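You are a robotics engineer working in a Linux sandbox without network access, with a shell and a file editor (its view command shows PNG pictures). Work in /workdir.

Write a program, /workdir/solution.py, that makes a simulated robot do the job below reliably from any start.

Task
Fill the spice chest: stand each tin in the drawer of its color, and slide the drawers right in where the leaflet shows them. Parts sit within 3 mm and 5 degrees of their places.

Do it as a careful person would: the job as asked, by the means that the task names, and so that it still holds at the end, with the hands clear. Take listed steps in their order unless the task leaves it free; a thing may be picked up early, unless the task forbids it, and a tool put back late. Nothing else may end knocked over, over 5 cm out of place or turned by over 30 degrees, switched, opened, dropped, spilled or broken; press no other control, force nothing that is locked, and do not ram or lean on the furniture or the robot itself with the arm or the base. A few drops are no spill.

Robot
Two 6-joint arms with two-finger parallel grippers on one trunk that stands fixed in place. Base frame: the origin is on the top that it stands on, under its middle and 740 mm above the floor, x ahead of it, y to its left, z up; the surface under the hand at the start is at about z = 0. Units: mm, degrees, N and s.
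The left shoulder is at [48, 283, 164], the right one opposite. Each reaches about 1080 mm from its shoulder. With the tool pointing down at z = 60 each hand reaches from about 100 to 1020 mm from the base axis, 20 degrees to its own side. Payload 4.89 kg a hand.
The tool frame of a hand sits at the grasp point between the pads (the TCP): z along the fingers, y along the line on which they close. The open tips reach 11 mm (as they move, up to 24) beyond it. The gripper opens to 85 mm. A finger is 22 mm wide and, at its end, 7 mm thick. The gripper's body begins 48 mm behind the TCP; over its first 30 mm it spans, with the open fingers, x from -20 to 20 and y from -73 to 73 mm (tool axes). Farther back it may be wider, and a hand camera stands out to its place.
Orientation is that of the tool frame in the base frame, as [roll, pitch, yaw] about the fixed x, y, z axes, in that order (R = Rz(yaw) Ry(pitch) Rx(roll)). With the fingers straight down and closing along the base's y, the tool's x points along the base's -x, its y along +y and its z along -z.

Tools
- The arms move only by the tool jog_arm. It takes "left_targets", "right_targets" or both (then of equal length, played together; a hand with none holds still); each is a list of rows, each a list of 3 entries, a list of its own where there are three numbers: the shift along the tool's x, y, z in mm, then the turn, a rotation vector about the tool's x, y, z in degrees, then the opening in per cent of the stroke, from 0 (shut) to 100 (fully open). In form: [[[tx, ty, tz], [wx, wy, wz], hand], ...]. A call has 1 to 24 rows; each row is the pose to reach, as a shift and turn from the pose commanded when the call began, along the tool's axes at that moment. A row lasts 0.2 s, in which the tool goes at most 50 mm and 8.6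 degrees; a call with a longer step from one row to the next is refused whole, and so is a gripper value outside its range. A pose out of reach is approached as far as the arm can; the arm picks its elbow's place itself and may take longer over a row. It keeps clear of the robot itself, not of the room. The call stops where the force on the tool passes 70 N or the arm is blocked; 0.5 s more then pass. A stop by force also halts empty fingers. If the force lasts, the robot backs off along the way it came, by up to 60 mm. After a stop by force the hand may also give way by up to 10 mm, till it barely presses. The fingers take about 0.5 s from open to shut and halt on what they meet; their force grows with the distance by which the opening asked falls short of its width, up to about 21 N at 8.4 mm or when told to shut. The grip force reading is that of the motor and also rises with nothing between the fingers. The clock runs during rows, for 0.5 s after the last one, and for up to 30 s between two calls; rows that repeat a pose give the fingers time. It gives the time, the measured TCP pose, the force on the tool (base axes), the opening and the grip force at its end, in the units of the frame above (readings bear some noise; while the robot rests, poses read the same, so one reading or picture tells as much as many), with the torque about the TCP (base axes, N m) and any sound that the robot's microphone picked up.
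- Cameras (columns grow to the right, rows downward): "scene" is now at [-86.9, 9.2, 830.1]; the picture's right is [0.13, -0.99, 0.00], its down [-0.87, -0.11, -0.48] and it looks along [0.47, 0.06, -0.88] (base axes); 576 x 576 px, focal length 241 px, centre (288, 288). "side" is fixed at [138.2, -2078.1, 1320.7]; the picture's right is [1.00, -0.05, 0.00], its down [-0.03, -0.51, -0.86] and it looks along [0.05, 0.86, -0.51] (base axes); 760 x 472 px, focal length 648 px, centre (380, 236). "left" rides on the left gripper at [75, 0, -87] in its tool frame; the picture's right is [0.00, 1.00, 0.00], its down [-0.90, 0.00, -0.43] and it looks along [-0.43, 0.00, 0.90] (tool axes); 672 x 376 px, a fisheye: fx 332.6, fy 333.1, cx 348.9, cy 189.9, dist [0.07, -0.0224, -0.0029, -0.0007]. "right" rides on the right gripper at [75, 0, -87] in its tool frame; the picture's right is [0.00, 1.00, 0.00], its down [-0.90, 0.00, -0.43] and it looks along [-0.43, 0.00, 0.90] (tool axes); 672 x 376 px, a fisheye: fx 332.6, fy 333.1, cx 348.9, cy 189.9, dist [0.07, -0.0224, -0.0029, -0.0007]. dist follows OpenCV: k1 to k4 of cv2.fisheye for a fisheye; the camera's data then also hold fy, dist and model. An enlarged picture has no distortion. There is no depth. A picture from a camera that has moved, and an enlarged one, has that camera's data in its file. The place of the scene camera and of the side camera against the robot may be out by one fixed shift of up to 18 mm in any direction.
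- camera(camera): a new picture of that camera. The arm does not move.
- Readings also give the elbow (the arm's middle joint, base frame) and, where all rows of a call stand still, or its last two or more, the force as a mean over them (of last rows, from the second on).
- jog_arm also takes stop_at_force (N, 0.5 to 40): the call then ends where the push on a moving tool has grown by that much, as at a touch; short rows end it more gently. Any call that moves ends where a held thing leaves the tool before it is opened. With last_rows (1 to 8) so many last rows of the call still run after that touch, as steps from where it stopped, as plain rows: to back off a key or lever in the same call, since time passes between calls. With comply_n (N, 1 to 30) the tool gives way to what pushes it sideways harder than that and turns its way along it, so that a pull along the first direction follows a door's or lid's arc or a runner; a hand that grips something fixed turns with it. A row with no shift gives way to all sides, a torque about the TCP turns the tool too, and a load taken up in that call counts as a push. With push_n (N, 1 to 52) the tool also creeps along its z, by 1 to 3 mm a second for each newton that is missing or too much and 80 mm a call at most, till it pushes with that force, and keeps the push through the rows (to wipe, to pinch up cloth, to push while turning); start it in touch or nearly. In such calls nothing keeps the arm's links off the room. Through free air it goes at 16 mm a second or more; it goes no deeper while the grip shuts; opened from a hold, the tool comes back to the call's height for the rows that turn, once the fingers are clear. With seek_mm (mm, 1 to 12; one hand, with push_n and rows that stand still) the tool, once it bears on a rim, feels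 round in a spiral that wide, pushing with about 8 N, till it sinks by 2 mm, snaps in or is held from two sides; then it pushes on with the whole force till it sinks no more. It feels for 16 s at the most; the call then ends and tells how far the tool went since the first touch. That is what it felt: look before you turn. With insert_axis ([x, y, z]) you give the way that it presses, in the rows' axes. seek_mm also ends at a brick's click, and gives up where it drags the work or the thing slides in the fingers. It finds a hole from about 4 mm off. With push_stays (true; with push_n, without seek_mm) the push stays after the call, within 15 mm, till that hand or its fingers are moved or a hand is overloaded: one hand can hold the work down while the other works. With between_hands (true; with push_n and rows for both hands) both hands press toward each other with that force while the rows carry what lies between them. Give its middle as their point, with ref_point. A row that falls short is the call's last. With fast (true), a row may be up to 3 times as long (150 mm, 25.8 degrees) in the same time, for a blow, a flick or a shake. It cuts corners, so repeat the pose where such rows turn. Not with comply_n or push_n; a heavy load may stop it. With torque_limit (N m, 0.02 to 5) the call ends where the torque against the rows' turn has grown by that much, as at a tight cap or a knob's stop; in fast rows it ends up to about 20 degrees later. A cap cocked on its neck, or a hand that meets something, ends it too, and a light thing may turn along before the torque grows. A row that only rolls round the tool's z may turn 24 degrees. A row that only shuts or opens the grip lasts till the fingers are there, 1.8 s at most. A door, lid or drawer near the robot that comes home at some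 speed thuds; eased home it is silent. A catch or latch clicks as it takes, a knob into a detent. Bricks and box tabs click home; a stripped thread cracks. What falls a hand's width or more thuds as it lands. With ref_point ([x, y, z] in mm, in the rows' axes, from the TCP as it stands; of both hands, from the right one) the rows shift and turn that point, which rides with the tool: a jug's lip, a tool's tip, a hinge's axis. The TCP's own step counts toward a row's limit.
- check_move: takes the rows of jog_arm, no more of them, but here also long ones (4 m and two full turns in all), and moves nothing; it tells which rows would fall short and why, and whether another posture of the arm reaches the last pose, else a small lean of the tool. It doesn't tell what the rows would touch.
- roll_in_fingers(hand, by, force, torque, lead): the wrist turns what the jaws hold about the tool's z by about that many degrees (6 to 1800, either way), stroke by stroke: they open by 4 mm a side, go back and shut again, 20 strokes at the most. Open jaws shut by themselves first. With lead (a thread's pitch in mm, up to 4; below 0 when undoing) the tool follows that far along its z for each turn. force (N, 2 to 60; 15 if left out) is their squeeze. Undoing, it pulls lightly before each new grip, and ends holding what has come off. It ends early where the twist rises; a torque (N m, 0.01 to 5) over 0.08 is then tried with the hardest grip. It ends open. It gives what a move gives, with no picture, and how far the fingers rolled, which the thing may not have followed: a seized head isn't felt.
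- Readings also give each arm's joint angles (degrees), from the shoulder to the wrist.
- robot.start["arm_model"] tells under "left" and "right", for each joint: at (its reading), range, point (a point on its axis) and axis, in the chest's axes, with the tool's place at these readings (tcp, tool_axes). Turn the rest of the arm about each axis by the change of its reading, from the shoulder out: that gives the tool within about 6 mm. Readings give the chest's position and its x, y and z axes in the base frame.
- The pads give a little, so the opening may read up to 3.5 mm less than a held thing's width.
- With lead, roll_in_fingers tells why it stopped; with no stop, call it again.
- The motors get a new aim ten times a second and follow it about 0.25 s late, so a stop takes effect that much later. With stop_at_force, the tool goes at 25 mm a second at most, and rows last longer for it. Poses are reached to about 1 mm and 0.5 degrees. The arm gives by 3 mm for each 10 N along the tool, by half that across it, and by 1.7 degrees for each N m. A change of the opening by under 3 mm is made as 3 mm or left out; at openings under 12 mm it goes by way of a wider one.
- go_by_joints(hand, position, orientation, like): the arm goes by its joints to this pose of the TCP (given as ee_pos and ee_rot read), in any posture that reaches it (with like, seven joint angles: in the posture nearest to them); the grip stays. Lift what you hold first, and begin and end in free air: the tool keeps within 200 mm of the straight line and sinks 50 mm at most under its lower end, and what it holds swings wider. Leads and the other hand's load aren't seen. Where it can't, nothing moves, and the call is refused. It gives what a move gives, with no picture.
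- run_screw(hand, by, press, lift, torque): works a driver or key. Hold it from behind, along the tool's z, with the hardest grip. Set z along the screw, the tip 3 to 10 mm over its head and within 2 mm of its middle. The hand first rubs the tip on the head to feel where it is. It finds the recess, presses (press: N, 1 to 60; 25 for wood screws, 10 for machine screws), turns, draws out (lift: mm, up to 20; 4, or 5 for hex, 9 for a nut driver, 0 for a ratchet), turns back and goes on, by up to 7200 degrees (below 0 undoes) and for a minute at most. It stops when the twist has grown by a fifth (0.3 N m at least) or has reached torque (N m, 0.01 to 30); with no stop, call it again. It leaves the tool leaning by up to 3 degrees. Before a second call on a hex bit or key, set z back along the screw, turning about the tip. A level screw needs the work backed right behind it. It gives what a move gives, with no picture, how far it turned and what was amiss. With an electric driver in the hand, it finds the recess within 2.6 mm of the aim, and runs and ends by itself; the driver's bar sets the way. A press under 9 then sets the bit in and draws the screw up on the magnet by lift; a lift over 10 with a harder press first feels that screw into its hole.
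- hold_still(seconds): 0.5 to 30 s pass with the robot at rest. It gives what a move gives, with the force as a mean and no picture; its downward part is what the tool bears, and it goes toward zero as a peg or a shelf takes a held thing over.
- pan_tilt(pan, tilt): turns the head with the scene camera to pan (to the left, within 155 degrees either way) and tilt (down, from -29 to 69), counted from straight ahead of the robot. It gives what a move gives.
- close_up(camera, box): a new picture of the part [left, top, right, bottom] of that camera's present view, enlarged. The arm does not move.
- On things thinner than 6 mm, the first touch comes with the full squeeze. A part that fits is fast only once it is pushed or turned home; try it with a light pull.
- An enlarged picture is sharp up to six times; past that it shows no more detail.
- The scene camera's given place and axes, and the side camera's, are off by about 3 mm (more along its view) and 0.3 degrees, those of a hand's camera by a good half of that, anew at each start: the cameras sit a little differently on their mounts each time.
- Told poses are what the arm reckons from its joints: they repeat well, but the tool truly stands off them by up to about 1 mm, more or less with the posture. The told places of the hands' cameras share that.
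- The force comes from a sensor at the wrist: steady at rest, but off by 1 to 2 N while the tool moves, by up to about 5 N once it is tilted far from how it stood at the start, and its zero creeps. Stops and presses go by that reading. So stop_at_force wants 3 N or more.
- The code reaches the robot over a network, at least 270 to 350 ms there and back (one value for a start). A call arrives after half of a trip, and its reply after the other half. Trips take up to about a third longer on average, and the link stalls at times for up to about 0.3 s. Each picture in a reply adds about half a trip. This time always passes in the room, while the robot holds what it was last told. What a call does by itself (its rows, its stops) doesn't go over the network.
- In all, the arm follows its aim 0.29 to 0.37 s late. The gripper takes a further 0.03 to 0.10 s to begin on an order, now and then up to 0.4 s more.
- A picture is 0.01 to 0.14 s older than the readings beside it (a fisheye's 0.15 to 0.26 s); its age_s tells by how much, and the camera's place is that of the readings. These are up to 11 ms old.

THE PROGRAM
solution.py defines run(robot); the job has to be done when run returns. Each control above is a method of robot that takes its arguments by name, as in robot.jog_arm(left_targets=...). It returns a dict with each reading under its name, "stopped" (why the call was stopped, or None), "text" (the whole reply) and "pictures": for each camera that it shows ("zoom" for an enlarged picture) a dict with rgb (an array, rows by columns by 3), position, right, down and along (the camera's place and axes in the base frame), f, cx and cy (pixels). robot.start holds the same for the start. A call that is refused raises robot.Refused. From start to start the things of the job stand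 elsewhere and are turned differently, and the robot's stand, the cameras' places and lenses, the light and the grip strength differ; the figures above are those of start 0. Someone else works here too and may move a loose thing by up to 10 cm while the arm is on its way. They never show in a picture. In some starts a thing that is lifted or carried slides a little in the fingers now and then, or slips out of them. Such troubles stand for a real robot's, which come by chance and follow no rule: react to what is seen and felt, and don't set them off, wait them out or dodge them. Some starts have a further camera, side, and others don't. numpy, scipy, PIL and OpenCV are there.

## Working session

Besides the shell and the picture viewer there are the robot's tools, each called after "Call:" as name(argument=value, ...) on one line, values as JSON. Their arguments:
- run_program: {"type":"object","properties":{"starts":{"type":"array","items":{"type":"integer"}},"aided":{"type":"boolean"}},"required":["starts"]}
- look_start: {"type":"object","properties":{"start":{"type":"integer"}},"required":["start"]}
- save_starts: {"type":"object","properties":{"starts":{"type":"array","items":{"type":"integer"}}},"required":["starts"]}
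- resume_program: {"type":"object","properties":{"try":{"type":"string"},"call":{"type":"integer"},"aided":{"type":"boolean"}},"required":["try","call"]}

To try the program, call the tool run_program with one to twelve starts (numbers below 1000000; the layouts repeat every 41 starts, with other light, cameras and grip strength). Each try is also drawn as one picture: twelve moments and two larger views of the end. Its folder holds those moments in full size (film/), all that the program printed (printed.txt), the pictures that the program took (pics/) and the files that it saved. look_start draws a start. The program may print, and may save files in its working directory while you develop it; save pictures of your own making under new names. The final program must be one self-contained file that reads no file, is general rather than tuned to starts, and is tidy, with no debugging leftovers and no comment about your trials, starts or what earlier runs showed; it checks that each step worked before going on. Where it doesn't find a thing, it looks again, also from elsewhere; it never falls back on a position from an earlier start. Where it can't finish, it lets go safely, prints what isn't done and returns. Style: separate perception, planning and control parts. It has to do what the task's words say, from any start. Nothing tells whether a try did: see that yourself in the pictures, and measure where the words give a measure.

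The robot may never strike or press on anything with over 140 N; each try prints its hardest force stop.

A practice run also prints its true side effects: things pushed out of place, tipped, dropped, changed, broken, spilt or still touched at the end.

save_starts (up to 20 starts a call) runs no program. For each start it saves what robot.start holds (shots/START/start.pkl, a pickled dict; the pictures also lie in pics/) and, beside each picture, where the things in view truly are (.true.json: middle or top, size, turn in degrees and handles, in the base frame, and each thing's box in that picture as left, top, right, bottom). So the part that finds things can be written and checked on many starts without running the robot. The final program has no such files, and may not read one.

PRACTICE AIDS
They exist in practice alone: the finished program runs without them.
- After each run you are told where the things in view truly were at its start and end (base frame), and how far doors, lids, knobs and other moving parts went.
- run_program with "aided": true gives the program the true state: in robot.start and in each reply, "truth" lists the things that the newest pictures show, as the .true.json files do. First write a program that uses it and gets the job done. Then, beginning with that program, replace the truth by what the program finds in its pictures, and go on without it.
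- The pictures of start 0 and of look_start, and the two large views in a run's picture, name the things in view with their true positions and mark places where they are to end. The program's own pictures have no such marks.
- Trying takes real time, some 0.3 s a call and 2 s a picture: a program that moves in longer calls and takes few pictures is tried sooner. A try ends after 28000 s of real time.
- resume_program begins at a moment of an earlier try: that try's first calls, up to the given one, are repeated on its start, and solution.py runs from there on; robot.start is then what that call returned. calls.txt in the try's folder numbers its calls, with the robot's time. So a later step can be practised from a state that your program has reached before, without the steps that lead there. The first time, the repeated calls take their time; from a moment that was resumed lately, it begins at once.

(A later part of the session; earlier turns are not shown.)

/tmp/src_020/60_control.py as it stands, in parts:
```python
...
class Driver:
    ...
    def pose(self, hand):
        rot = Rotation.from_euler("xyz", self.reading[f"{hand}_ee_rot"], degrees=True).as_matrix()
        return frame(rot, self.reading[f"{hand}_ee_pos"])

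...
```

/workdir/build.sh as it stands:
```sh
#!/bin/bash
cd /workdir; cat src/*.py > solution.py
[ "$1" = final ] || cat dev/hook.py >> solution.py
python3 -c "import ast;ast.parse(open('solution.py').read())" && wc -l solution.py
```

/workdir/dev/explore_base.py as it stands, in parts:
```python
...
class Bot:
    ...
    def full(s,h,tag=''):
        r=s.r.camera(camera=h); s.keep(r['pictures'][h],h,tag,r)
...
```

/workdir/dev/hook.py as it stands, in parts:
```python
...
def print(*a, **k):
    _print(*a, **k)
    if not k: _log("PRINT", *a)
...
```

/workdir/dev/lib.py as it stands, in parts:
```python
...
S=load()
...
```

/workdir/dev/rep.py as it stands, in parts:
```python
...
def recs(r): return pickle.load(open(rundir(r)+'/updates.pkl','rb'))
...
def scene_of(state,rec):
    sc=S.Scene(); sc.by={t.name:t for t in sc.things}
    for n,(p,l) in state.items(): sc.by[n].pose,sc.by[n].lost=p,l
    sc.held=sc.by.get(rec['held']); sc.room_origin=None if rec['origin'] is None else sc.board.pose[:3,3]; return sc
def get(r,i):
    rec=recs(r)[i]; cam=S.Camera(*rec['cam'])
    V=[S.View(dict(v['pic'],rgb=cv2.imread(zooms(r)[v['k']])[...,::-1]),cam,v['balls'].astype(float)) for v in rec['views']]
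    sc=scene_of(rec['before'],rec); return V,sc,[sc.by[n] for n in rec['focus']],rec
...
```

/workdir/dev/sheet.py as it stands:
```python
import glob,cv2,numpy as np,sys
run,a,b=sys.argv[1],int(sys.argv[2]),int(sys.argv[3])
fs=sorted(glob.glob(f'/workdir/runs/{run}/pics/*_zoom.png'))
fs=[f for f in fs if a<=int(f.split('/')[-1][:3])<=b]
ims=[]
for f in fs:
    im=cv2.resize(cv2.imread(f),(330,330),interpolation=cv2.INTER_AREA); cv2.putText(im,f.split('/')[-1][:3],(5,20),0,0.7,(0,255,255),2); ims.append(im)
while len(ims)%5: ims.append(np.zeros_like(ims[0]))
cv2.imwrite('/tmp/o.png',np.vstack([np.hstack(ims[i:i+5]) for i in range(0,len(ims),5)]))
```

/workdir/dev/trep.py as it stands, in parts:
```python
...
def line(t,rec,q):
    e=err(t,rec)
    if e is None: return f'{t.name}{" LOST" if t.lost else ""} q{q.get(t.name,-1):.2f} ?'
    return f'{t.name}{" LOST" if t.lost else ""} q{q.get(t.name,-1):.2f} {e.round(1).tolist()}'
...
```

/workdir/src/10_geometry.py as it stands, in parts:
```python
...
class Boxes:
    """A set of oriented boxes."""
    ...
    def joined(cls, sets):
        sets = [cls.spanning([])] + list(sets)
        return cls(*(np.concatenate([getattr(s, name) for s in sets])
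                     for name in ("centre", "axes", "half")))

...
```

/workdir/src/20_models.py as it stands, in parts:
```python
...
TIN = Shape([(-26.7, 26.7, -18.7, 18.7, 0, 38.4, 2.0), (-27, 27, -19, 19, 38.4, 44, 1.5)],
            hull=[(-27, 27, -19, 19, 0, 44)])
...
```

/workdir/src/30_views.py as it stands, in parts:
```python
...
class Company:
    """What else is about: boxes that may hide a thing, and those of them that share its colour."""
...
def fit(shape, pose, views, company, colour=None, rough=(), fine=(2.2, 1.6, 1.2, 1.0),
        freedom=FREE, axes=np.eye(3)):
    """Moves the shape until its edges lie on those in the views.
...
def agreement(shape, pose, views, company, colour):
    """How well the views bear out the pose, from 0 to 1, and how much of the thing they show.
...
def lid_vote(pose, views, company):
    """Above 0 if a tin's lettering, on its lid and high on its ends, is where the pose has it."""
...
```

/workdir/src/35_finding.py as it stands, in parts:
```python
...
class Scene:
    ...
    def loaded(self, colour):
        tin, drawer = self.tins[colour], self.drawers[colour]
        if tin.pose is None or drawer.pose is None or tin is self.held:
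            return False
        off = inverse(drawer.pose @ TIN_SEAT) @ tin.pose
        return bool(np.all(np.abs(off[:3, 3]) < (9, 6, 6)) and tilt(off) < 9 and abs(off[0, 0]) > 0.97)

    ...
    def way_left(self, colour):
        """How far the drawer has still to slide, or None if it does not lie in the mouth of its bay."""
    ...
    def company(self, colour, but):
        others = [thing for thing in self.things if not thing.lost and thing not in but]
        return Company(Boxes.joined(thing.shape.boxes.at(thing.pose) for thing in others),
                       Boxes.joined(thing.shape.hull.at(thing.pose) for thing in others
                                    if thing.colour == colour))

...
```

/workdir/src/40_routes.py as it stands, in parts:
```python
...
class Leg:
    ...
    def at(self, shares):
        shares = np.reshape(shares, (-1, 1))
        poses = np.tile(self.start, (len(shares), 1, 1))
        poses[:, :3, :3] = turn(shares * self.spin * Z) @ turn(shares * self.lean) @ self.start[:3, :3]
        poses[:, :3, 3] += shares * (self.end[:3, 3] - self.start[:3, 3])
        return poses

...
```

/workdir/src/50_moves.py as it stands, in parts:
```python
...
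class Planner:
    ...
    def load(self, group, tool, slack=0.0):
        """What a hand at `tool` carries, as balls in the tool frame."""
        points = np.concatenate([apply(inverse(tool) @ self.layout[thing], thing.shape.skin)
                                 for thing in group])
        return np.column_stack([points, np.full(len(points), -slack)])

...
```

View /tmp/o.png

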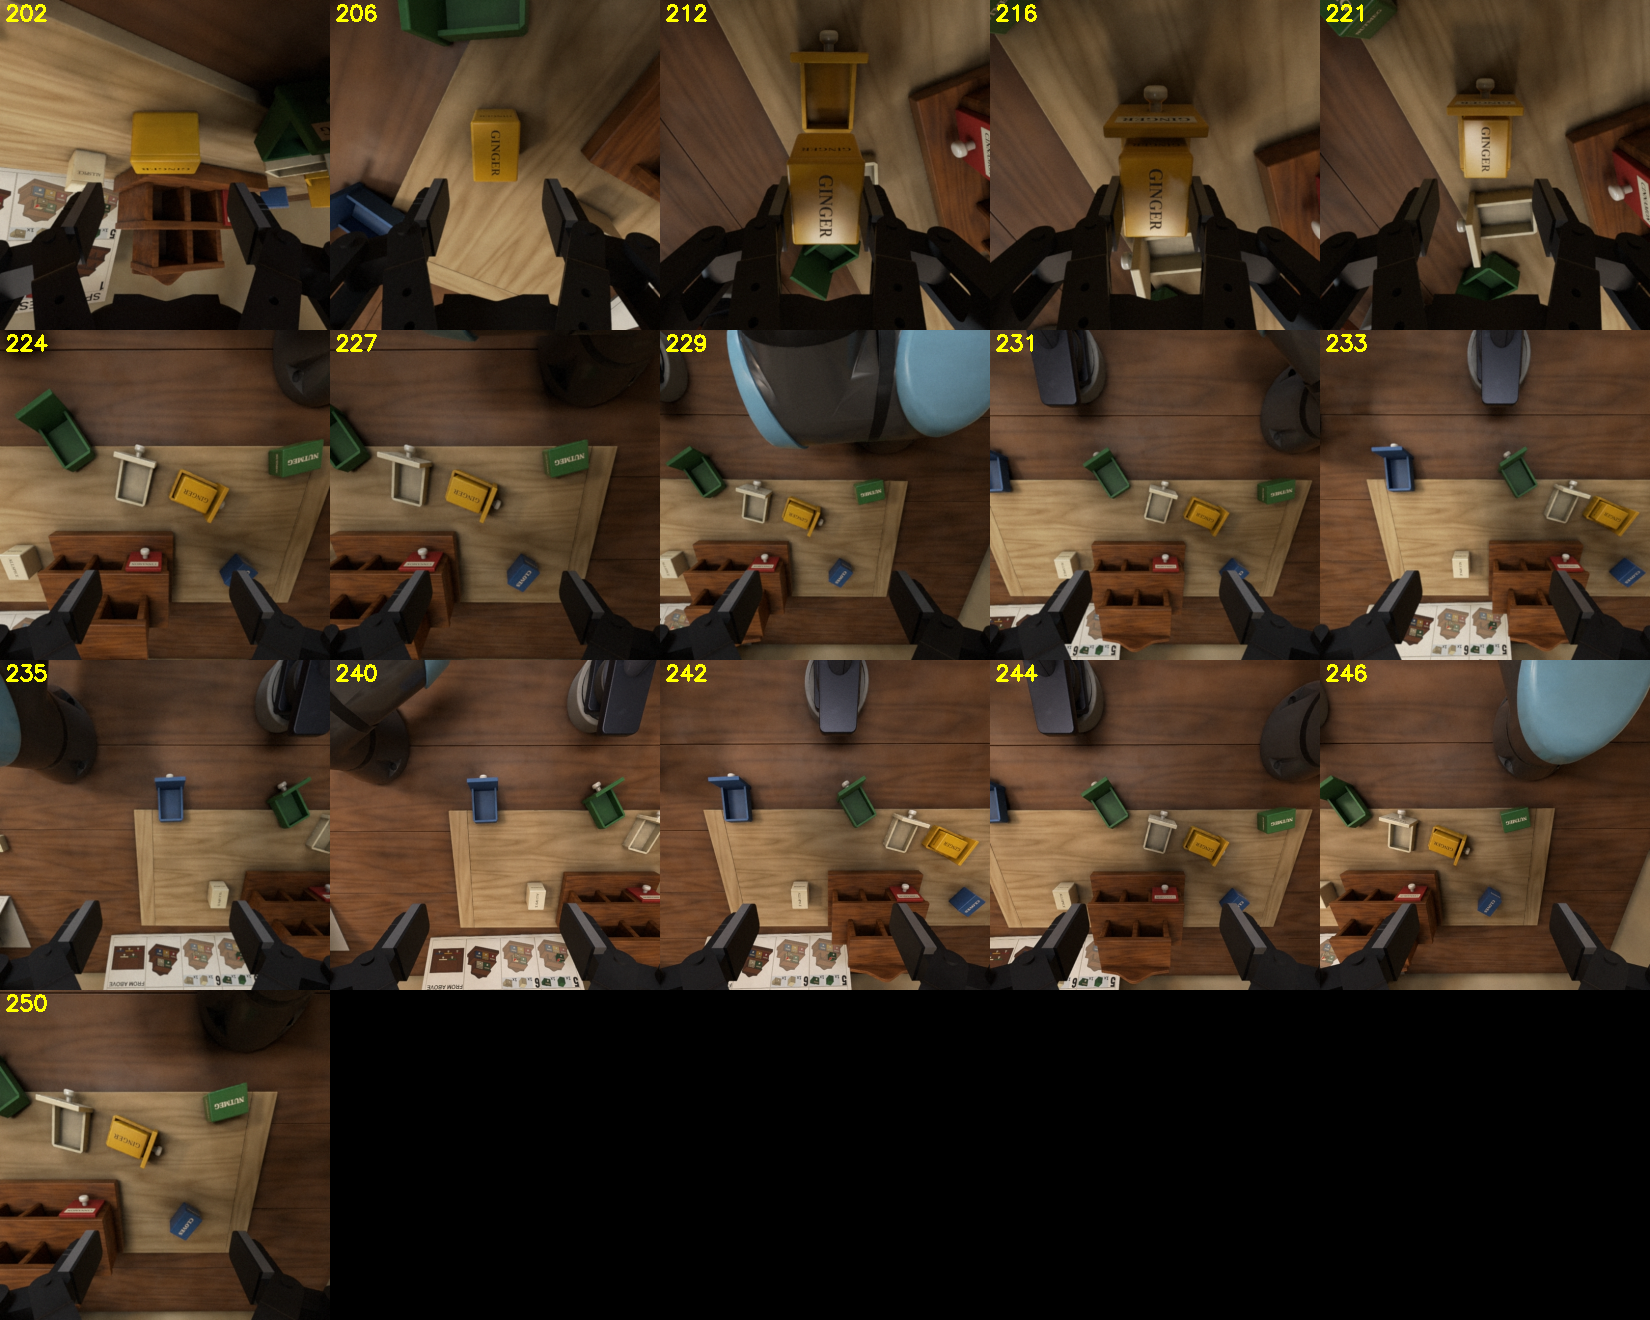

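```bash
cd /workdir && cat src/30_views.py
```

```text
# ======================================================================================
# Perception: pictures, and fitting a shape to them
# ======================================================================================

def ramp(values, none, full):
    return np.clip((values - none) / (full - none), 0, 1)


@dataclass
class Camera:
    """A hand's camera: its told place on the tool, how far it truly sits from that place (in
    its own axes), and the board's colour as it sees it."""

    mount: np.ndarray
    offset: np.ndarray = field(default_factory=lambda: np.zeros(3))
    board_tone: np.ndarray = None


def told_pose(picture):
    axes = np.array([picture["right"], picture["down"], picture["along"]], float).T
    return frame(Rotation.from_matrix(axes).as_matrix(), picture["position"])


class View:
    """An enlarged picture with the place that it was taken from."""

    def __init__(self, picture, camera, robot_balls):
        self.camera, self.told = camera, told_pose(picture)
        self.rot, self.tool = self.told[:3, :3], self.told @ inverse(camera.mount)
        self.focal = float(picture["f"])
        self.centre = np.array([picture["cx"], picture["cy"]], float) - 0.5
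        self.light = cv2.GaussianBlur(picture["rgb"].astype(np.float32), (0, 0), 0.9) + 10
        self.tone = np.log(self.light)
        self.open = self._open_pixels(robot_balls)
        self._likeness = {}

    @property
    def eye(self):
        return self.told[:3, 3] + self.rot @ self.camera.offset

    def likeness(self, colour):
        """How much each pixel has this colour, from 0 to 1.

        Colours are judged against the board's, which takes out the light and the camera's cast.
        """
        if not self._likeness:
            tone = cv2.GaussianBlur(self.tone, (0, 0), 0.8) - self.camera.board_tone
            red, green, blue = tone.transpose(2, 0, 1)
            warm = 0.62 * (red - green) - 0.78 * (blue - green)
            pink = 0.78 * (red - green) + 0.62 * (blue - green)
            pale = ramp(np.abs(pink), 0.08, 0.04) * ramp(green, -1.3, -0.9)
            self._likeness = {
                "red": ramp(pink, 0.18, 0.34),
                "yellow": ramp(warm, 0.1, 0.4) * ramp(pink, -0.02, -0.12),
                "blue": ramp(warm, -0.4, -0.58),
                "green": ramp(green - red, 0.1, 0.3) * ramp(pink, -0.08, -0.2) * ramp(warm, -0.55, -0.45),
                "cream": ramp(warm, -0.03, -0.13) * ramp(warm, -0.38, -0.3) * pale,
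                "wood": ramp(warm, 0.08, 0.22) * ramp(pink, 0, 0.04) * ramp(pink, 0.26, 0.18),
                "board": ramp(np.abs(warm), 0.16, 0.1) * pale}
        return self._likeness[colour]

    def _open_pixels(self, balls):
        """1 where the robot itself is not in the picture."""
        mask = np.ones(self.tone.shape[:2], np.uint8)
        way = balls[:, :3] - self.eye
        distance = np.linalg.norm(way, axis=1)
        seen = (way @ self.rot[:, 2] > 0.3 * distance) & (distance > 1.5 * balls[:, 3])
        a = unit(np.cross(way[seen], self.rot[:, 1]))
        b = unit(np.cross(way[seen], a))
        angles = np.arange(12)[:, None, None] * np.pi / 6
        rims = balls[seen, :3] + 1.15 * balls[seen, 3:] * (np.cos(angles) * a + np.sin(angles) * b)
        for rim in self.project(rims).transpose(1, 0, 2):
            cv2.fillConvexPoly(mask, np.clip(rim, -5000, 5000).astype(np.int32), 0)
        mask[:3], mask[-3:], mask[:, :3], mask[:, -3:] = 0, 0, 0, 0
        return mask.astype(np.float32)

    def unmasked(self):
        """The same view, taking the robot as part of the picture."""
        view = copy.copy(self)
        view.open = np.pad(np.ones(np.subtract(self.open.shape, 6), np.float32), 3)
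        return view

    def project(self, points):
        local = (points - self.eye) @ self.rot
        return local[..., :2] * (self.focal / np.maximum(local[..., 2:], 1.0)) + self.centre

    def rays(self, pixels):
        flat = (np.asarray(pixels, float) - self.centre) / self.focal
        return np.concatenate([flat, np.ones(flat.shape[:-1] + (1,))], -1) @ self.rot.T

    def pixel_size(self, point):
        return max((point - self.eye) @ self.rot[:, 2], 1.0) / self.focal

    def may_show(self, centre, size):
        half = np.array(self.open.shape[::-1]) / 2
        return np.all(np.abs(self.project(centre) - half) < half + 0.8 * size / self.pixel_size(centre))

    @staticmethod
    def read(image, pixels):
        """Image values at any array of pixel places; 0 outside."""
        count = pixels.size // 2
        places = np.zeros((count // 1024 + 1, 1024, 2), np.float32)
        places.reshape(-1, 2)[:count] = pixels.reshape(-1, 2)
        values = cv2.remap(image, places, None, cv2.INTER_LINEAR)
        return values.reshape(-1, *image.shape[2:])[:count].reshape(pixels.shape[:-1] + image.shape[2:])

    def at(self, image, points):
        return self.read(image, self.project(points))


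def edges_facing(shape, eye):
    """The edge points that the shape turns to an eye, all in the shape's own frame.

    Gives their places, the directions across and along each edge as seen from the eye, and
    which of them lie on the outline.
    """
    sight = unit(eye - shape.spine)
    faces_a, faces_b = dot(shape.normal_a, sight) > 0, dot(shape.normal_b, sight) > 0
    across = np.cross(shape.tangent, sight)
    index = np.flatnonzero(np.where(shape.outer, faces_a | faces_b, faces_a & faces_b)
                           & (dot(across, across) > 0.07))
    corner = shape.normal_a + shape.normal_b
    clear = shape.spine + (shape.radius[:, None] + 0.15) * corner
    index = index[~shape.boxes.sight(eye, clear[index])[0]]
    corner, clear, across = corner[index], clear[index], unit(across[index])
    across *= np.where(dot(across, corner) < 0, -1, 1)[:, None]
    outline = (faces_a ^ faces_b)[index]
    points = shape.spine[index] + shape.radius[index, None] * np.where(outline[:, None], across, unit(corner))
    outline[outline] = ~shape.boxes.sight(eye, (clear + across)[outline])[1]
    return points, across, shape.tangent[index], outline


def visible_edges(shape, pose, view, screens):
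    """Those edge points that the view shows past the robot and the `screens`, in the base frame."""
    points, across, along, outline = edges_facing(shape, apply(inverse(pose), view.eye))
    points, rot = apply(pose, points), pose[:3, :3].T
    keep = view.at(view.open, points) > 0.99
    keep[keep] = ~screens.sight(view.eye, points[keep] + 4 * unit(view.eye - points[keep]))[0]
    return points[keep], across[keep] @ rot, along[keep] @ rot, outline[keep]


def edge_offsets(view, points, across, along, reach, likeness=None):
    """Looks across each edge point, within `reach`, for where the picture has that edge.

    Gives the offsets and how clear the edges are, from 0 to 1. With `likeness`, only edges
    count at which the thing's colour ends.
    """
    pixel = view.pixel_size(points.mean(0))
    reach = max(reach, 2.5 * pixel)
    step = max(0.6 * pixel, reach / 12)
    count, side = int(np.ceil(reach / step)), max(2, round(2.0 / step))
    offsets = np.arange(-count - side, count + side + 1) * step
    middle = view.project(points)
    pixels = (middle[:, None, None]
              + offsets[:, None, None] * (view.project(points + across) - middle)[:, None, None]
              + np.array([-1.0, 0, 1])[:, None] * (view.project(points + along) - middle)[:, None, None])
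    light = view.read(view.light, pixels).mean(2)
    light /= light.mean(1, keepdims=True) + 1
    inner = slice(side, -side)
    change = np.linalg.norm(np.roll(light, -1, 1) - np.roll(light, 1, 1), axis=2)[:, inner]
    free = view.read(view.open, pixels[:, :, 1]) > 0.99
    change *= (np.roll(free, 2, 1) & np.roll(free, -2, 1))[:, inner]
    response = np.sqrt(change)
    if likeness is not None:
        total = np.cumsum(view.read(likeness, pixels).mean(2), 1)
        drop = (2 * total[:, inner] - total[:, :-2 * side] - total[:, 2 * side:]) / side
        response *= np.clip(drop, 0, 1)
    response *= np.exp(-0.5 * (offsets[inner] / reach) ** 2)
    rows = np.arange(len(points))
    best = response.argmax(1)
    inside = (best > 0) & (best < 2 * count)
    best = np.clip(best, 1, 2 * count - 1)
    before, peak, after = (change[rows, best + k] for k in (-1, 0, 1))
    fine = np.clip(0.5 * (before - after) / np.minimum(before - 2 * peak + after, -1e-6), -1, 1)
    return (best - count + fine) * step, inside * np.clip(response[rows, best] / 0.4, 0, 1) ** 2


@dataclass
class Company:
    """What else is about: boxes that may hide a thing, and those of them that share its colour."""

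    screens: Boxes = NOTHING
    kin: Boxes = NOTHING

    def before(self, centre, size, view):
        """The screens that may come between the camera and a ball round the thing."""
        line = np.linspace(centre, view.eye, 14)
        return self.screens.where(self.screens.distances(line).min(0) < size + 20)

    def other_colour(self, view, points, across):
        """Which outline points have another colour beyond them."""
        return ~self.kin.sight(view.eye, points + 3 * across)[1]


FREE = (60, 60, 60, 40, 40, 40)
NO_TURN = (60, 60, 60, 0.002, 0.002, 0.002)
ON_ITS_BASE = (60, 60, 0.002, 0.002, 0.002, 40)
NUDGED = (1, 1, 0.002, 0.002, 0.002, 0.1)
BETWEEN_PADS = (0.6, 0.6, 0.3, 0.15, 0.15, 0.8)
SLIDING = (3, 3, 0.3, 0.15, 0.15, 3)
ROUGH = (6, 6, 4, 3)


def fit(shape, pose, views, company, colour=None, rough=(), fine=(2.2, 1.6, 1.2, 1.0),
        freedom=FREE, axes=np.eye(3)):
    """Moves the shape until its edges lie on those in the views.

    The `rough` rounds use the outline of the colour alone, the `fine` ones all edges; each
    number is a round's reach. `freedom` tells how far the pose may be off: along the `axes`
    in mm, then about them in degrees.
    """
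    centre = apply(pose, shape.middle)
    views = [view for view in views if view.may_show(centre, shape.size)]
    screens = [company.before(centre, shape.size, view) for view in views]
    springs = np.kron(np.eye(2), axes) / (np.array(freedom) * (1, 1, 1, *[np.pi / 180] * 3))
    stiffness = springs @ springs.T
    moved = np.zeros(6)
    for reach, by_colour in [(r, True) for r in rough] + [(r, False) for r in fine]:
        centre, rows = apply(pose, shape.middle), []
        for view, screen in zip(views, screens):
            points, across, along, outline = visible_edges(shape, pose, view, screen)
            if by_colour:
                outline &= company.other_colour(view, points, across)
                points, across, along = points[outline], across[outline], along[outline]
            if len(points) < 8:
                continue
            offsets, clear = edge_offsets(view, points, across, along, reach,
                                          view.likeness(colour) if by_colour else None)
            doubt = 0.3 + 0.003 * np.linalg.norm(centre - view.eye) + 0.3 * view.pixel_size(centre)
            rows.append(np.column_stack([across, np.cross(points - centre, across), offsets,
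                                         clear / doubt ** 2]))
        if not rows:
            continue
        rows = np.concatenate(rows)
        slope, offsets, step = rows[:, :6], rows[:, 6], np.zeros(6)
        for softness in (1.0, 0.5, 0.3, 0.3):
            weight = rows[:, 7] / (1 + ((offsets - slope @ step) / (softness * reach)) ** 2)
            normal = (slope.T * weight) @ slope
            damping = 1e-3 * np.diag(np.diag(normal))
            step = np.linalg.solve(normal + stiffness + damping,
                                   slope.T @ (weight * offsets) - stiffness @ moved)
        moved += step
        rot = turn(np.degrees(step[3:]))
        pose = frame(rot, centre + step[:3] - rot @ centre) @ pose
    return pose


def best_shift(shape, pose, views, company, shifts):
    """The pose after that one of the shifts which lays the most of its edges on those in the views."""
    centre, votes = apply(pose, shape.middle), np.zeros(len(shifts))
    for view in [view for view in views if view.may_show(centre, shape.size)]:
        points, across, *_ = visible_edges(shape, pose, view, company.before(centre, shape.size, view))
        points, across = points[::2] + shifts[:, None], across[::2] * max(0.6, view.pixel_size(centre))
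        change = view.at(view.tone, points + across) - view.at(view.tone, points - across)
        votes += (np.minimum(np.linalg.norm(change, axis=2), 0.4) * view.at(view.open, points)).sum(1)
    return shifted(pose, shifts[votes.argmax()])


def agreement(shape, pose, views, company, colour):
    """How well the views bear out the pose, from 0 to 1, and how much of the thing they show.

    The second figure is about 1 where the best view shows the whole outline.
    """
    centre, total, weights = apply(pose, shape.middle), 0.0, []
    for view in [view for view in views if view.may_show(centre, shape.size)]:
        screens = company.before(centre, shape.size, view)
        points, across, along, outline = visible_edges(shape, pose, view, screens)
        if outline.sum() < 8:
            continue
        pixel = view.pixel_size(centre)
        offsets, clear = edge_offsets(view, points, across, along, 1.5)
        slack = 0.25 + 0.5 * pixel + shape.size / 200
        on_edge = np.mean(np.sqrt(clear) * np.exp(-0.5 * (offsets / slack) ** 2))
        points, across, likeness = points[outline], across[outline], view.likeness(colour)
        inside, outside = (view.at(likeness, points + s * (1.2 + 1.5 * pixel) * across) for s in (-1, 1))
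        stands_out = np.mean(inside - 0.7 * outside * company.other_colour(view, points, across))
        weights.append(outline.sum() * shape.spacing / shape.girth)
        total += weights[-1] * (0.72 * on_edge + 0.28 * stands_out)
    return (total / sum(weights), max(weights)) if weights else (0.0, 0.0)


def lid_vote(pose, views, company):
    """Above 0 if a tin's lettering, on its lid and high on its ends, is where the pose has it."""
    lid = lattice(np.arange(-18, 19), np.arange(-11, 12), [TIN_HEIGHT])
    band = lattice([TIN_LENGTH / 2], np.arange(-13, 14), np.arange(24, 33))
    faces = [(Z, lid, None), (-Z, None, lid * (1, 1, 0))]
    faces += [(s * X, band * (s, 1, 1), band * (s, 1, -1) + TIN_HEIGHT * Z) for s in (-1, 1)]

    def ink(view, points):
        if points is None:
            return 0.08
        points = apply(pose, points)
        points = points[(view.at(view.open, points) > 0.99) & ~company.screens.sight(view.eye, points)[0]]
        tones = view.at(view.tone, points).mean(1)
        return np.percentile(np.abs(tones - np.median(tones)), 92) if len(points) > 150 else np.nan

    vote = 0.0
    for view, (normal, lettered, blank) in itertools.product(views, faces):
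        facing = unit(apply(inverse(pose), view.eye) - TIN.middle) @ normal
        if facing > 0.3:
            vote += facing * np.nan_to_num(np.clip((ink(view, lettered) - ink(view, blank)) / 0.06, -1, 1))
    return vote


def find_eye_offset(views):
    """Where the camera truly sits, in its own axes, from how it sees the open fingers."""
    shifts, offsets = lattice(*[np.arange(-5.6, 5.7, 0.7)] * 2, np.arange(-9, 9.1, 1.5)), []
    for view in map(View.unmasked, views):
        pads = best_shift(PADS, view.tool, [view], Company(), shifts @ view.rot.T)
        pads = fit(PADS, pads, [view], Company(), fine=(1, 0.7, 0.7), freedom=NO_TURN)
        offsets.append((view.tool - pads)[:3, 3] @ view.rot)
    return views[0].camera.offset + np.median(offsets, 0)


def find_board_tone(views):
    """The board's colour: that of the brighter half of the top in front of the robot."""
    points = lattice(np.arange(180, 460, 8), np.arange(-400, 500, 8), [BOARD_THICKNESS])
    tones = np.concatenate([view.at(view.tone, points)[view.at(view.open, points) > 0.99] for view in views])
    return np.median(tones[tones[:, 1] > np.percentile(tones[:, 1], 55)], 0)


def find_board(views):
    """The board's pose: the rectangle of its size that holds the most of its colour."""
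    cell, best = 5.0, (-np.inf, None)
    grid = lattice(np.arange(0, 750, cell), np.arange(-700, 800, cell), [BOARD_THICKNESS])
    for yaw in range(-12, 13, 3):
        points = grid @ turn(yaw * Z).T
        seen = np.array([view.at(view.open, points) for view in views])
        votes = np.array([2 * view.at(view.likeness("board"), points) - 1 for view in views])
        votes = ((votes * seen).sum(0) / np.maximum(seen.sum(0), 1)).reshape(150, -1)
        size = tuple(int(side / cell) + 1 for side in (BOARD.high - BOARD.low)[1::-1])
        sums = cv2.boxFilter(votes + 0.3, -1, size, borderType=cv2.BORDER_CONSTANT).ravel()
        if sums.max() > best[0]:
            best = (sums.max(), frame(turn(yaw * Z), points[sums.argmax()] * (1, 1, 0)))
    return fit(BOARD, best[1], views, Company(), "board", rough=(20, 20, 10, 5, 3), fine=(),
               freedom=ON_ITS_BASE)
```

```bash
cd /workdir && cat dev/rep.py; cat dev/jumps.py; ls runs | awk -F_ '{print $1}' | uniq -c; sed -n 1,110p src/20_models.py
```

```text
"replay of recorded scene updates"
import sys; sys.path.insert(0,'/workdir/dev')
from lib import *
import functools,time
@functools.cache
def rundir(r): return sorted(glob.glob(f'/workdir/runs/{r}*'))[0] if r[0]!='/' else r
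@functools.cache
def recs(r): return pickle.load(open(rundir(r)+'/updates.pkl','rb'))
@functools.cache
def zooms(r): return sorted(glob.glob(rundir(r)+'/pics/*_zoom.png'),key=lambda p:int(p.split('/')[-1].split('_')[0]))
def scene_of(state,rec):
    sc=S.Scene(); sc.by={t.name:t for t in sc.things}
    for n,(p,l) in state.items(): sc.by[n].pose,sc.by[n].lost=p,l
    sc.held=sc.by.get(rec['held']); sc.room_origin=None if rec['origin'] is None else sc.board.pose[:3,3]; return sc
def get(r,i):
    rec=recs(r)[i]; cam=S.Camera(*rec['cam'])
    V=[S.View(dict(v['pic'],rgb=cv2.imread(zooms(r)[v['k']])[...,::-1]),cam,v['balls'].astype(float)) for v in rec['views']]
    sc=scene_of(rec['before'],rec); return V,sc,[sc.by[n] for n in rec['focus']],rec
def overlay(view,sc,things=None,k=1):
    im=canvas(view,k)
    for t in things or sc.things[1:]:
        if t.pose is not None and not t.lost and view.may_show(t.middle,t.shape.size): draw(im,view,t.shape,t.pose,sc.company(t.colour,[t]).screens,k=k)
    return im
def crop(view,im,pt,mm,size=440):
    k=im.shape[1]/view.open.shape[1]; c=(view.project(pt)+.5)*k; r=int(mm/view.pixel_size(pt)*k)
    return cv2.resize(cv2.getRectSubPix(im,(2*r,2*r),tuple(map(float,c))),(size,size),interpolation=cv2.INTER_AREA)
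def err(t,rec):
    x=rec['truth'].get(t.name)
    if not x or t.pose is None: return None
    return np.array([*(t.middle-x['centre']),(S.heading(t.pose)-x['yaw'])%180-90,S.tilt(t.pose)-x['tilt']])
if __name__=='__main__':
    r=sys.argv[1]; ims=[]
    for a in sys.argv[2:]:
        V,sc,f,rec=get(r,int(a.rstrip('brn')))
        if a[-1]=='r': sc.update(V,f)
        elif a[-1]!='b': sc=scene_of(rec['after'],rec)
        for v in V:
            im=canvas(v) if a[-1]=='n' else overlay(v,sc); cv2.putText(im,a,(5,20),0,.6,(255,255,255)); ims.append(cv2.copyMakeBorder(im,0,672-im.shape[0],0,672-im.shape[1],0))
    cv2.imwrite('/tmp/o.png',grid(ims,2 if len(ims)<5 else 3,None if len(ims)<5 else (500,500)))
"replays the updates in which a part was (re)located; prints the evidence"
import sys; sys.path.insert(0,'/workdir/dev')
from rep import *
old=S.Scene._account_for; oid=S.identify; last={}
def idf(shapes,colour,patch,views,company,possible):
    r=oid(shapes,colour,patch,views,company,possible)
    last['q']=(0,0) if r[2] is None else S.agreement(r[1],r[2],views,company,colour); return r
S.identify=idf
def acc(self,patch,views,cands,doubtful):
    b={p:(p.pose,p.lost) for p in cands}; old(self,patch,views,cands,doubtful)
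    for p in cands:
        if p.pose is not b[p][0] and p.pose is not None:
            x=rec['truth'].get(p.name); ok=x is not None and np.linalg.norm(p.middle-x['centre'])<15
            dist=-1 if b[p][0] is None else np.linalg.norm(p.middle-S.apply(b[p][0],p.shape.middle))
            if i>0 or not ok: print(d.split('/')[-1][:14],i,p.name,'ok' if ok else 'FALSE',f"q{last['q'][0]:.2f} s{last['q'][1]:.2f} d{dist:.0f} rival {doubtful.get(p,-1):.2f}",'lost' if b[p][1] and p not in doubtful else '',flush=True)
            else: first.append(last['q'])
S.Scene._account_for=acc; first=[]
for r in sys.argv[1:]:
  for d in sorted(glob.glob(f'/workdir/runs/{r}*')):
    if d.endswith('017_start28'): continue
    for i,rec in enumerate(recs(d)):
        if (i>0 or d.endswith('6011')) and any(p is not None and not l and (rec['before'][n][0] is None or rec['before'][n][1] or np.linalg.norm(rec['before'][n][0][:3,3]-p[:3,3])>14) and n!=rec['held'] and 'r'+n!='rchest' for n,(p,l) in rec['after'].items()):
            V,sc,f,rec=get(d,i); sc.update(V,f)
      1 002
      1 005
      1 006
      1 007
     12 008
      1 009
      1 010
      1 011
      3 012
      6 013
     12 014
      1 015
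      1 016
     12 017
      1 018
     12 020
     12 021
      6 022
     12 023
     12 024

# ======================================================================================
# Models: the parts, the leaflet's plan and the robot
# ======================================================================================

class Shape:
    """A rigid thing made of boxes, each given as (x0, x1, y0, y1, z0, z1, edge radius).

    `faces` are flat-sided and give the edges that pictures are matched against; `trim` only
    hides things and takes up room. `hull` is the coarse form that has to be kept clear.
    """

    def __init__(self, faces, trim=(), hull=None, spacing=3.0):
        self.faces = Boxes.spanning(faces)
        self.trim = Boxes.spanning(trim)
        self.boxes = Boxes.joined([self.faces, self.trim])
        self.hull = Boxes.joined([Boxes.spanning(hull or faces), self.trim])
        self.corners = np.concatenate([c + h * lattice(*[(-1, 1)] * 3)
                                       for c, h in zip(self.hull.centre, self.hull.half)])
        self.low, self.high = self.corners.min(0), self.corners.max(0)
        self.middle = (self.low + self.high) / 2
        self.size = np.linalg.norm(self.high - self.low) / 2
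        self.spacing, self.girth = spacing, 1.45 * (self.high - self.low).sum()
        self.skin = np.concatenate([self.corners, self._box_edges(self.hull, 10.0)[0]])
        self._find_edges(np.array([f[6] for f in faces], float), spacing)

    @staticmethod
    def _box_edges(boxes, spacing):
        """Points along all box edges, the two face normals there, and their boxes' numbers."""
        rows = []
        for index, (centre, half) in enumerate(zip(boxes.centre, boxes.half)):
            for axis, sign_a, sign_b in itertools.product(range(3), (-1, 1), (-1, 1)):
                along, a, b = np.roll(np.eye(3), -axis, 0) * [[1], [sign_a], [sign_b]]
                count = max(1, round(2 * half[axis] / spacing))
                for share in (np.arange(count) + 0.5) / count * 2 - 1:
                    rows.append([*(centre + (a + b + share * along) * half), *a, *b, index])
        rows = np.array(rows)
        return rows[:, :3], rows[:, 3:6], rows[:, 6:9], rows[:, 9].astype(int)

    def _find_edges(self, radii, spacing):
        """Keeps the box edges that are edges of the whole thing, outer or inner."""
        points, a, b, index = self._box_edges(self.faces, spacing)

        def filled(direction):
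            return self.boxes.distance(points + 0.2 * direction) < 0

        past_a, past_b, past_both = filled(a - b), filled(b - a), filled(a + b)
        outer = ~(past_a | past_b | past_both)
        inner = past_both & (past_a ^ past_b)
        a = np.where((inner & past_a)[:, None], -a, a)
        b = np.where((inner & past_b)[:, None], -b, b)
        keep = outer | inner
        self.radius = (radii[index] * outer)[keep]
        self.normal_a, self.normal_b, self.outer = a[keep], b[keep], outer[keep]
        self.spine = points[keep] - self.radius[:, None] * (self.normal_a + self.normal_b)
        self.tangent = np.cross(self.normal_a, self.normal_b)


# All parts have z up and x along the way that the drawers slide in. A tin's origin is the
# middle of its foot, a drawer's the middle of the lower back edge of its front plate, and the
# chest's lies under the middle of the front of its plinth.
TIN_LENGTH, TIN_WIDTH, TIN_HEIGHT = 54.0, 38.0, 44.0
TIN = Shape([(-26.7, 26.7, -18.7, 18.7, 0, 38.4, 2.0), (-27, 27, -19, 19, 38.4, 44, 1.5)],
            hull=[(-27, 27, -19, 19, 0, 44)])

TRAY_LENGTH, TRAY_WIDTH, TRAY_HEIGHT = 65.8, 49.8, 21.8
PLATE_THICKNESS, PLATE_SIZE = 6.8, 57.0
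KNOB_REACH, KNOB_HEIGHT = 23.0, 22.0
TIN_SEAT, TIN_PLAY = frame(pos=(31, 0, 4)), np.array([3.5, 1.5, 0])
# A tin is stood a little deep in its tray, to allow for lagging while the drawer is pushed.
TIN_AIM = slid(TIN_SEAT, 0.5 * X)
_PLATE = (-6.8, 0, -28.5, 28.5, 0, 57, 1.0)
_TRAY = [(0, 61.8, 20.9, 24.9, 0, 21.8, 0.4), (0, 61.8, -24.9, -20.9, 0, 21.8, 0.4),
         (61.8, 65.8, -22.2, 22.2, 0, 21.8, 0.4), (0, 61.8, -20.9, 20.9, 0, 4, 0)]
_KNOB = [(-23, -15, -7, 7, 15, 29), (-15, -6.8, -4, 4, 18, 26)]
_TRAY_CORNERS = [(61.8, 63.8, -24.3, 24.3, 0, 21.8)]
DRAWER = Shape([_PLATE] + _TRAY, _KNOB + _TRAY_CORNERS,
               hull=[_PLATE, (0, 65.8, -24.9, 24.9, 0, 21.8)])
FULL_DRAWER = Shape([_PLATE, *_TRAY, (4, 58, -19, 19, 4, 48, 1.5)], _KNOB + _TRAY_CORNERS,
                    hull=[_PLATE, (0, 65.8, -24.9, 24.9, 0, 21.8), (2, 60, -20, 20, 4, 48)])

BAY_PITCH, POST_WIDTH, BAY_HEIGHT = 63.5, 11.6, 51.3


def _tier(front, floor, bays):
    """The posts and the back wall of one row of bays."""
    middles, half, top = (np.arange(bays + 1) - bays / 2) * BAY_PITCH, POST_WIDTH / 2, floor + BAY_HEIGHT
    return ([(front, 156, y - half, y + half, floor, top, 1.0) for y in middles]
            + [(front + 72, 156, middles[0] + half, middles[-1] - half, floor, top, 0)])


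CHEST = Shape([(1, 156, -111.6, 111.6, 0, 28, 1.0), (38.6, 156, -103.6, 103.6, 79.3, 91.2, 1.0),
               (78.6, 156, -72, 72, 142.5, 153, 1.0)] + _tier(39.8, 28, 3) + _tier(79.8, 91.2, 2),
              trim=[(146, 156, -70, 70, 153, 166), (146, 156, -40, 40, 166, 186)], spacing=4.0)
BAYS = {"lower left": (38.6, BAY_PITCH, 28), "lower middle": (38.6, 0, 28),
        "lower right": (38.6, -BAY_PITCH, 28),
        "upper left": (78.6, BAY_PITCH / 2, 91.2), "upper right": (78.6, -BAY_PITCH / 2, 91.2)}

# The leaflet's steps in their order.
LEAFLET = {"red": "lower left", "yellow": "lower middle", "blue": "lower right",
           "green": "upper left", "cream": "upper right"}

BOARD_THICKNESS = 14.0
BOARD = Shape([(-160, 160, -380, 380, 0, BOARD_THICKNESS, 0.5)], spacing=12.0)

FULL_OPENING, FINGER_WIDTH = 85.0, 22.0


# The two finger pads of a fully open hand, in the tool frame.
PADS = Shape([(-x, x, side * y0, side * y1, z0, z1, 0.1) for side in (-1, 1)
```

```bash
cd /workdir && cat > dev/intray.py <<'E'
"evidence for a tin in its tray, empty vs loaded"
import sys; sys.path.insert(0,'/workdir/dev')
from rep import *
out=[]
for r in sys.argv[2:]:
  for d in sorted(glob.glob(f'/workdir/runs/{r}*')):
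    for i,rec in enumerate(recs(d)):
        V,_,f,rec=get(d,i); sc=scene_of(rec['after'],rec)
        if sc.room_origin is None: continue
        for c in S.LEAFLET:
            t,dr=sc.tins[c],sc.drawers[c]
            if dr.lost or t is sc.held or t.lost or dr is sc.held or sc.way_left(c) is not None: continue
            co=sc.company(c,but=[t]); seat=dr.pose@S.TIN_SEAT
            if S.agreement(S.TIN,seat,V,co,c)[1]<0.3: continue
            p=S.fit(S.TIN,seat,V,co,freedom=(2,1,.002,.002,.002,1),axes=dr.pose[:3,:3])
            q,s=S.agreement(S.TIN,p,V,co,c)
            co2=sc.company(c,but=[t,dr])
            qe=S.agreement(S.DRAWER,dr.pose,V,co2,c)[0]; qf=S.agreement(S.DRAWER,dr.pose,V,S.Company(S.Boxes.joined([co2.screens,S.TIN.boxes.at(p)]),co2.kin),c)[0]
            out.append((d.split('/')[-1],i,c,sc.loaded(c),len(V),q,s,qe,qf,S.lid_vote(p,V,co)))
pickle.dump(out,open(sys.argv[1],'wb'))
E
./build.sh >/dev/null; (timeout 560 python dev/intray.py /tmp/it1.pkl 021 & timeout 560 python dev/intray.py /tmp/it2.pkl 023; wait); python - <<'E'
import pickle,numpy as np
o=pickle.load(open('/tmp/it1.pkl','rb'))+pickle.load(open('/tmp/it2.pkl','rb'))
for lab in (False,True):
  for multi in (False,True):
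    a=np.array([x[5:] for x in o if x[3]==lab and (x[4]>1)==multi and x[6]>0.6])
    if len(a): print(lab,multi,len(a),'q',np.percentile(a[:,0],[0,1,5,50,95,99,100]).round(2),'qf-qe',np.percentile(a[:,3]-a[:,2],[0,1,5,50,95,99,100]).round(2),'lid',np.percentile(a[:,4],[0,5,50,95,100]).round(2))
E
```

```text
Traceback (most recent call last):
  File "/workdir/dev/intray.py", line 7, in <module>
    for i,rec in enumerate(recs(d)):
                           ~~~~^^^
  File "/workdir/dev/rep.py", line 8, in recs
    def recs(r): return pickle.load(open(rundir(r)+'/updates.pkl','rb'))
                                    ~~~~^^^^^^^^^^^^^^^^^^^^^^^^^^^^^^^
FileNotFoundError: [Errno 2] No such file or directory: '/workdir/runs/021_start6000/updates.pkl'
Traceback (most recent call last):
  File "<stdin>", line 2, in <module>
FileNotFoundError: [Errno 2] No such file or directory: '/tmp/it1.pkl'
```

```bash
cd /workdir && timeout 560 python dev/intray.py /tmp/it1.pkl 022 020; python - <<'E'
import pickle,numpy as np
o=pickle.load(open('/tmp/it1.pkl','rb'))+pickle.load(open('/tmp/it2.pkl','rb'))
for lab in (False,True):
  for multi in (False,True):
    a=np.array([x[5:] for x in o if x[3]==lab and (x[4]>1)==multi and x[6]>0.6])
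    if len(a): print(lab,multi,len(a),'q',np.percentile(a[:,0],[0,1,5,50,95,99,100]).round(2),'qf-qe',np.percentile(a[:,3]-a[:,2],[0,1,5,50,95,99,100]).round(2),'lid',np.percentile(a[:,4],[0,5,50,95,100]).round(2))
E
```

```text
False False 441 q [0.16 0.2  0.29 0.49 0.66 0.76 0.92] qf-qe [-0.64 -0.07 -0.05  0.01  0.05  0.07  0.09] lid [-0.97  0.06  0.89  1.25  1.41]
False True 10 q [0.3  0.3  0.3  0.44 0.67 0.69 0.7 ] qf-qe [-0.03 -0.03 -0.02 -0.    0.03  0.03  0.03] lid [1.3  1.34 1.71 2.26 2.3 ]
True False 412 q [0.48 0.54 0.61 0.79 0.88 0.91 0.97] qf-qe [0.01 0.03 0.09 0.21 0.26 0.28 0.28] lid [0.   0.55 0.89 1.3  1.4 ]
True True 3 q [0.67 0.67 0.68 0.81 0.82 0.82 0.82] qf-qe [0.07 0.07 0.08 0.14 0.14 0.14 0.14] lid [1.94 1.94 1.94 1.95 1.96]
```

```bash
cd /workdir && python - <<'E'
import pickle,numpy as np,cv2
o=pickle.load(open('/tmp/it1.pkl','rb'))+pickle.load(open('/tmp/it2.pkl','rb'))
o=[x for x in o if x[6]>0.6]
sc=lambda x:x[5]+2*(x[8]-x[7])
for x in sorted([x for x in o if not x[3]],key=sc)[-10:]: print(x[:5],np.round(x[5:],2),round(sc(x),2))
print()
for x in sorted([x for x in o if x[3]],key=sc)[:14]: print(x[:5],np.round(x[5:],2),round(sc(x),2))
im=np.full((600,800,3),255,np.uint8)
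for x in o: cv2.circle(im,(int(x[5]*800),int(450-(x[8]-x[7])*1400)),5 if x[4]>1 else 2,(0,0,255) if x[3] else (255,0,0),-1)
for q in np.arange(0,1,.1): cv2.line(im,(int(q*800),0),(int(q*800),600),(200,200,200))
for g in np.arange(-.1,.35,.05): cv2.line(im,(0,int(450-g*1400)),(800,int(450-g*1400)),(200,200,200) if abs(g)>.01 else (0,0,0))
cv2.imwrite('/tmp/o.png',im)
E
```

```text
('022_start6010', 26, 'blue', False, 1) [0.64 0.94 0.9  0.97 0.98] 0.78
('022_start6011', 41, 'blue', False, 1) [0.75 0.94 0.95 0.97 1.  ] 0.8
('020_start38', 47, 'cream', False, 1) [0.65 0.79 0.56 0.63 0.94] 0.8
('020_start40', 2, 'green', False, 1) [0.71 0.62 0.86 0.91 0.98] 0.81
('020_start33', 29, 'cream', False, 1) [ 0.74  0.94  0.74  0.78 -0.09] 0.82
('023_start6015', 35, 'blue', False, 1) [0.65 0.94 0.89 0.98 1.  ] 0.82
('023_start6017', 14, 'cream', False, 1) [0.81 0.93 0.88 0.91 0.99] 0.85
('022_start6004', 77, 'cream', False, 1) [0.75 0.94 0.77 0.83 0.42] 0.88
('023_start6019', 29, 'cream', False, 1) [0.76 0.76 0.78 0.86 0.99] 0.91
('022_start6004', 76, 'cream', False, 1) [0.92 0.94 0.85 0.92 0.31] 1.06

('022_start6007', 58, 'green', True, 1) [0.55 1.14 0.5  0.51 0.54] 0.57
('020_start33', 38, 'blue', True, 1) [0.59 0.64 0.7  0.76 0.  ] 0.71
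('023_start6014', 29, 'yellow', True, 1) [0.71 0.62 0.87 0.88 0.  ] 0.73
('020_start28', 27, 'yellow', True, 1) [0.73 0.65 0.71 0.72 0.  ] 0.75
('022_start6011', 21, 'red', True, 1) [0.75 0.7  0.66 0.7  0.  ] 0.81
('023_start6000', 63, 'cream', True, 2) [0.67 0.87 0.71 0.79 1.96] 0.82
('023_start6020', 49, 'blue', True, 1) [0.74 1.22 0.57 0.61 1.3 ] 0.82
('023_start6020', 53, 'blue', True, 1) [0.6  1.2  0.77 0.89 1.3 ] 0.84
('023_start6020', 43, 'blue', True, 1) [0.78 1.25 0.62 0.65 1.3 ] 0.84
('020_start40', 32, 'yellow', True, 1) [0.82 0.65 0.87 0.89 0.  ] 0.85
('020_start36', 28, 'yellow', True, 1) [0.48 0.76 0.69 0.89 0.93] 0.88
('020_start36', 25, 'yellow', True, 1) [0.48 0.78 0.69 0.89 0.93] 0.89
('020_start38', 61, 'cream', True, 1) [0.62 1.31 0.62 0.76 0.54] 0.9
('020_start36', 21, 'yellow', True, 1) [0.54 0.75 0.69 0.88 0.93] 0.92
```

View /tmp/o.png

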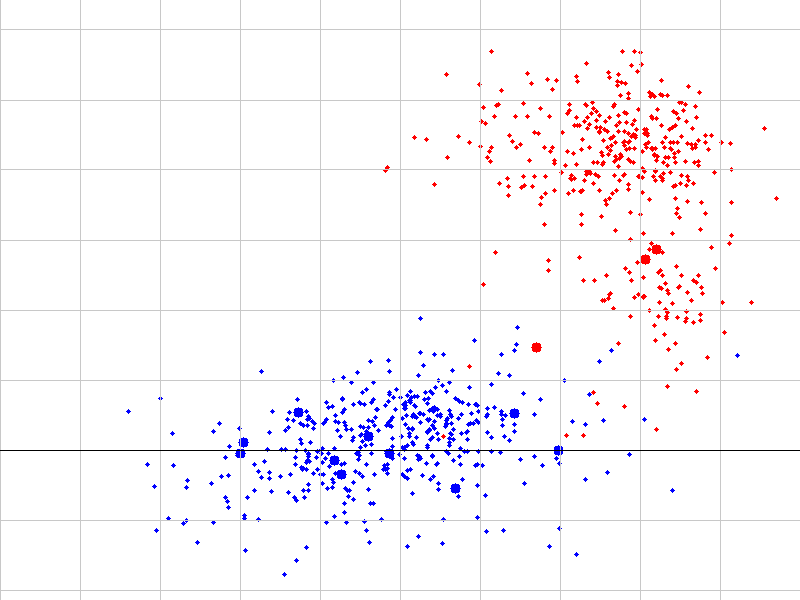

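```bash
cd /workdir && python dev/sheet.py 024_start6024 255 345
```

```text
(no output)
```

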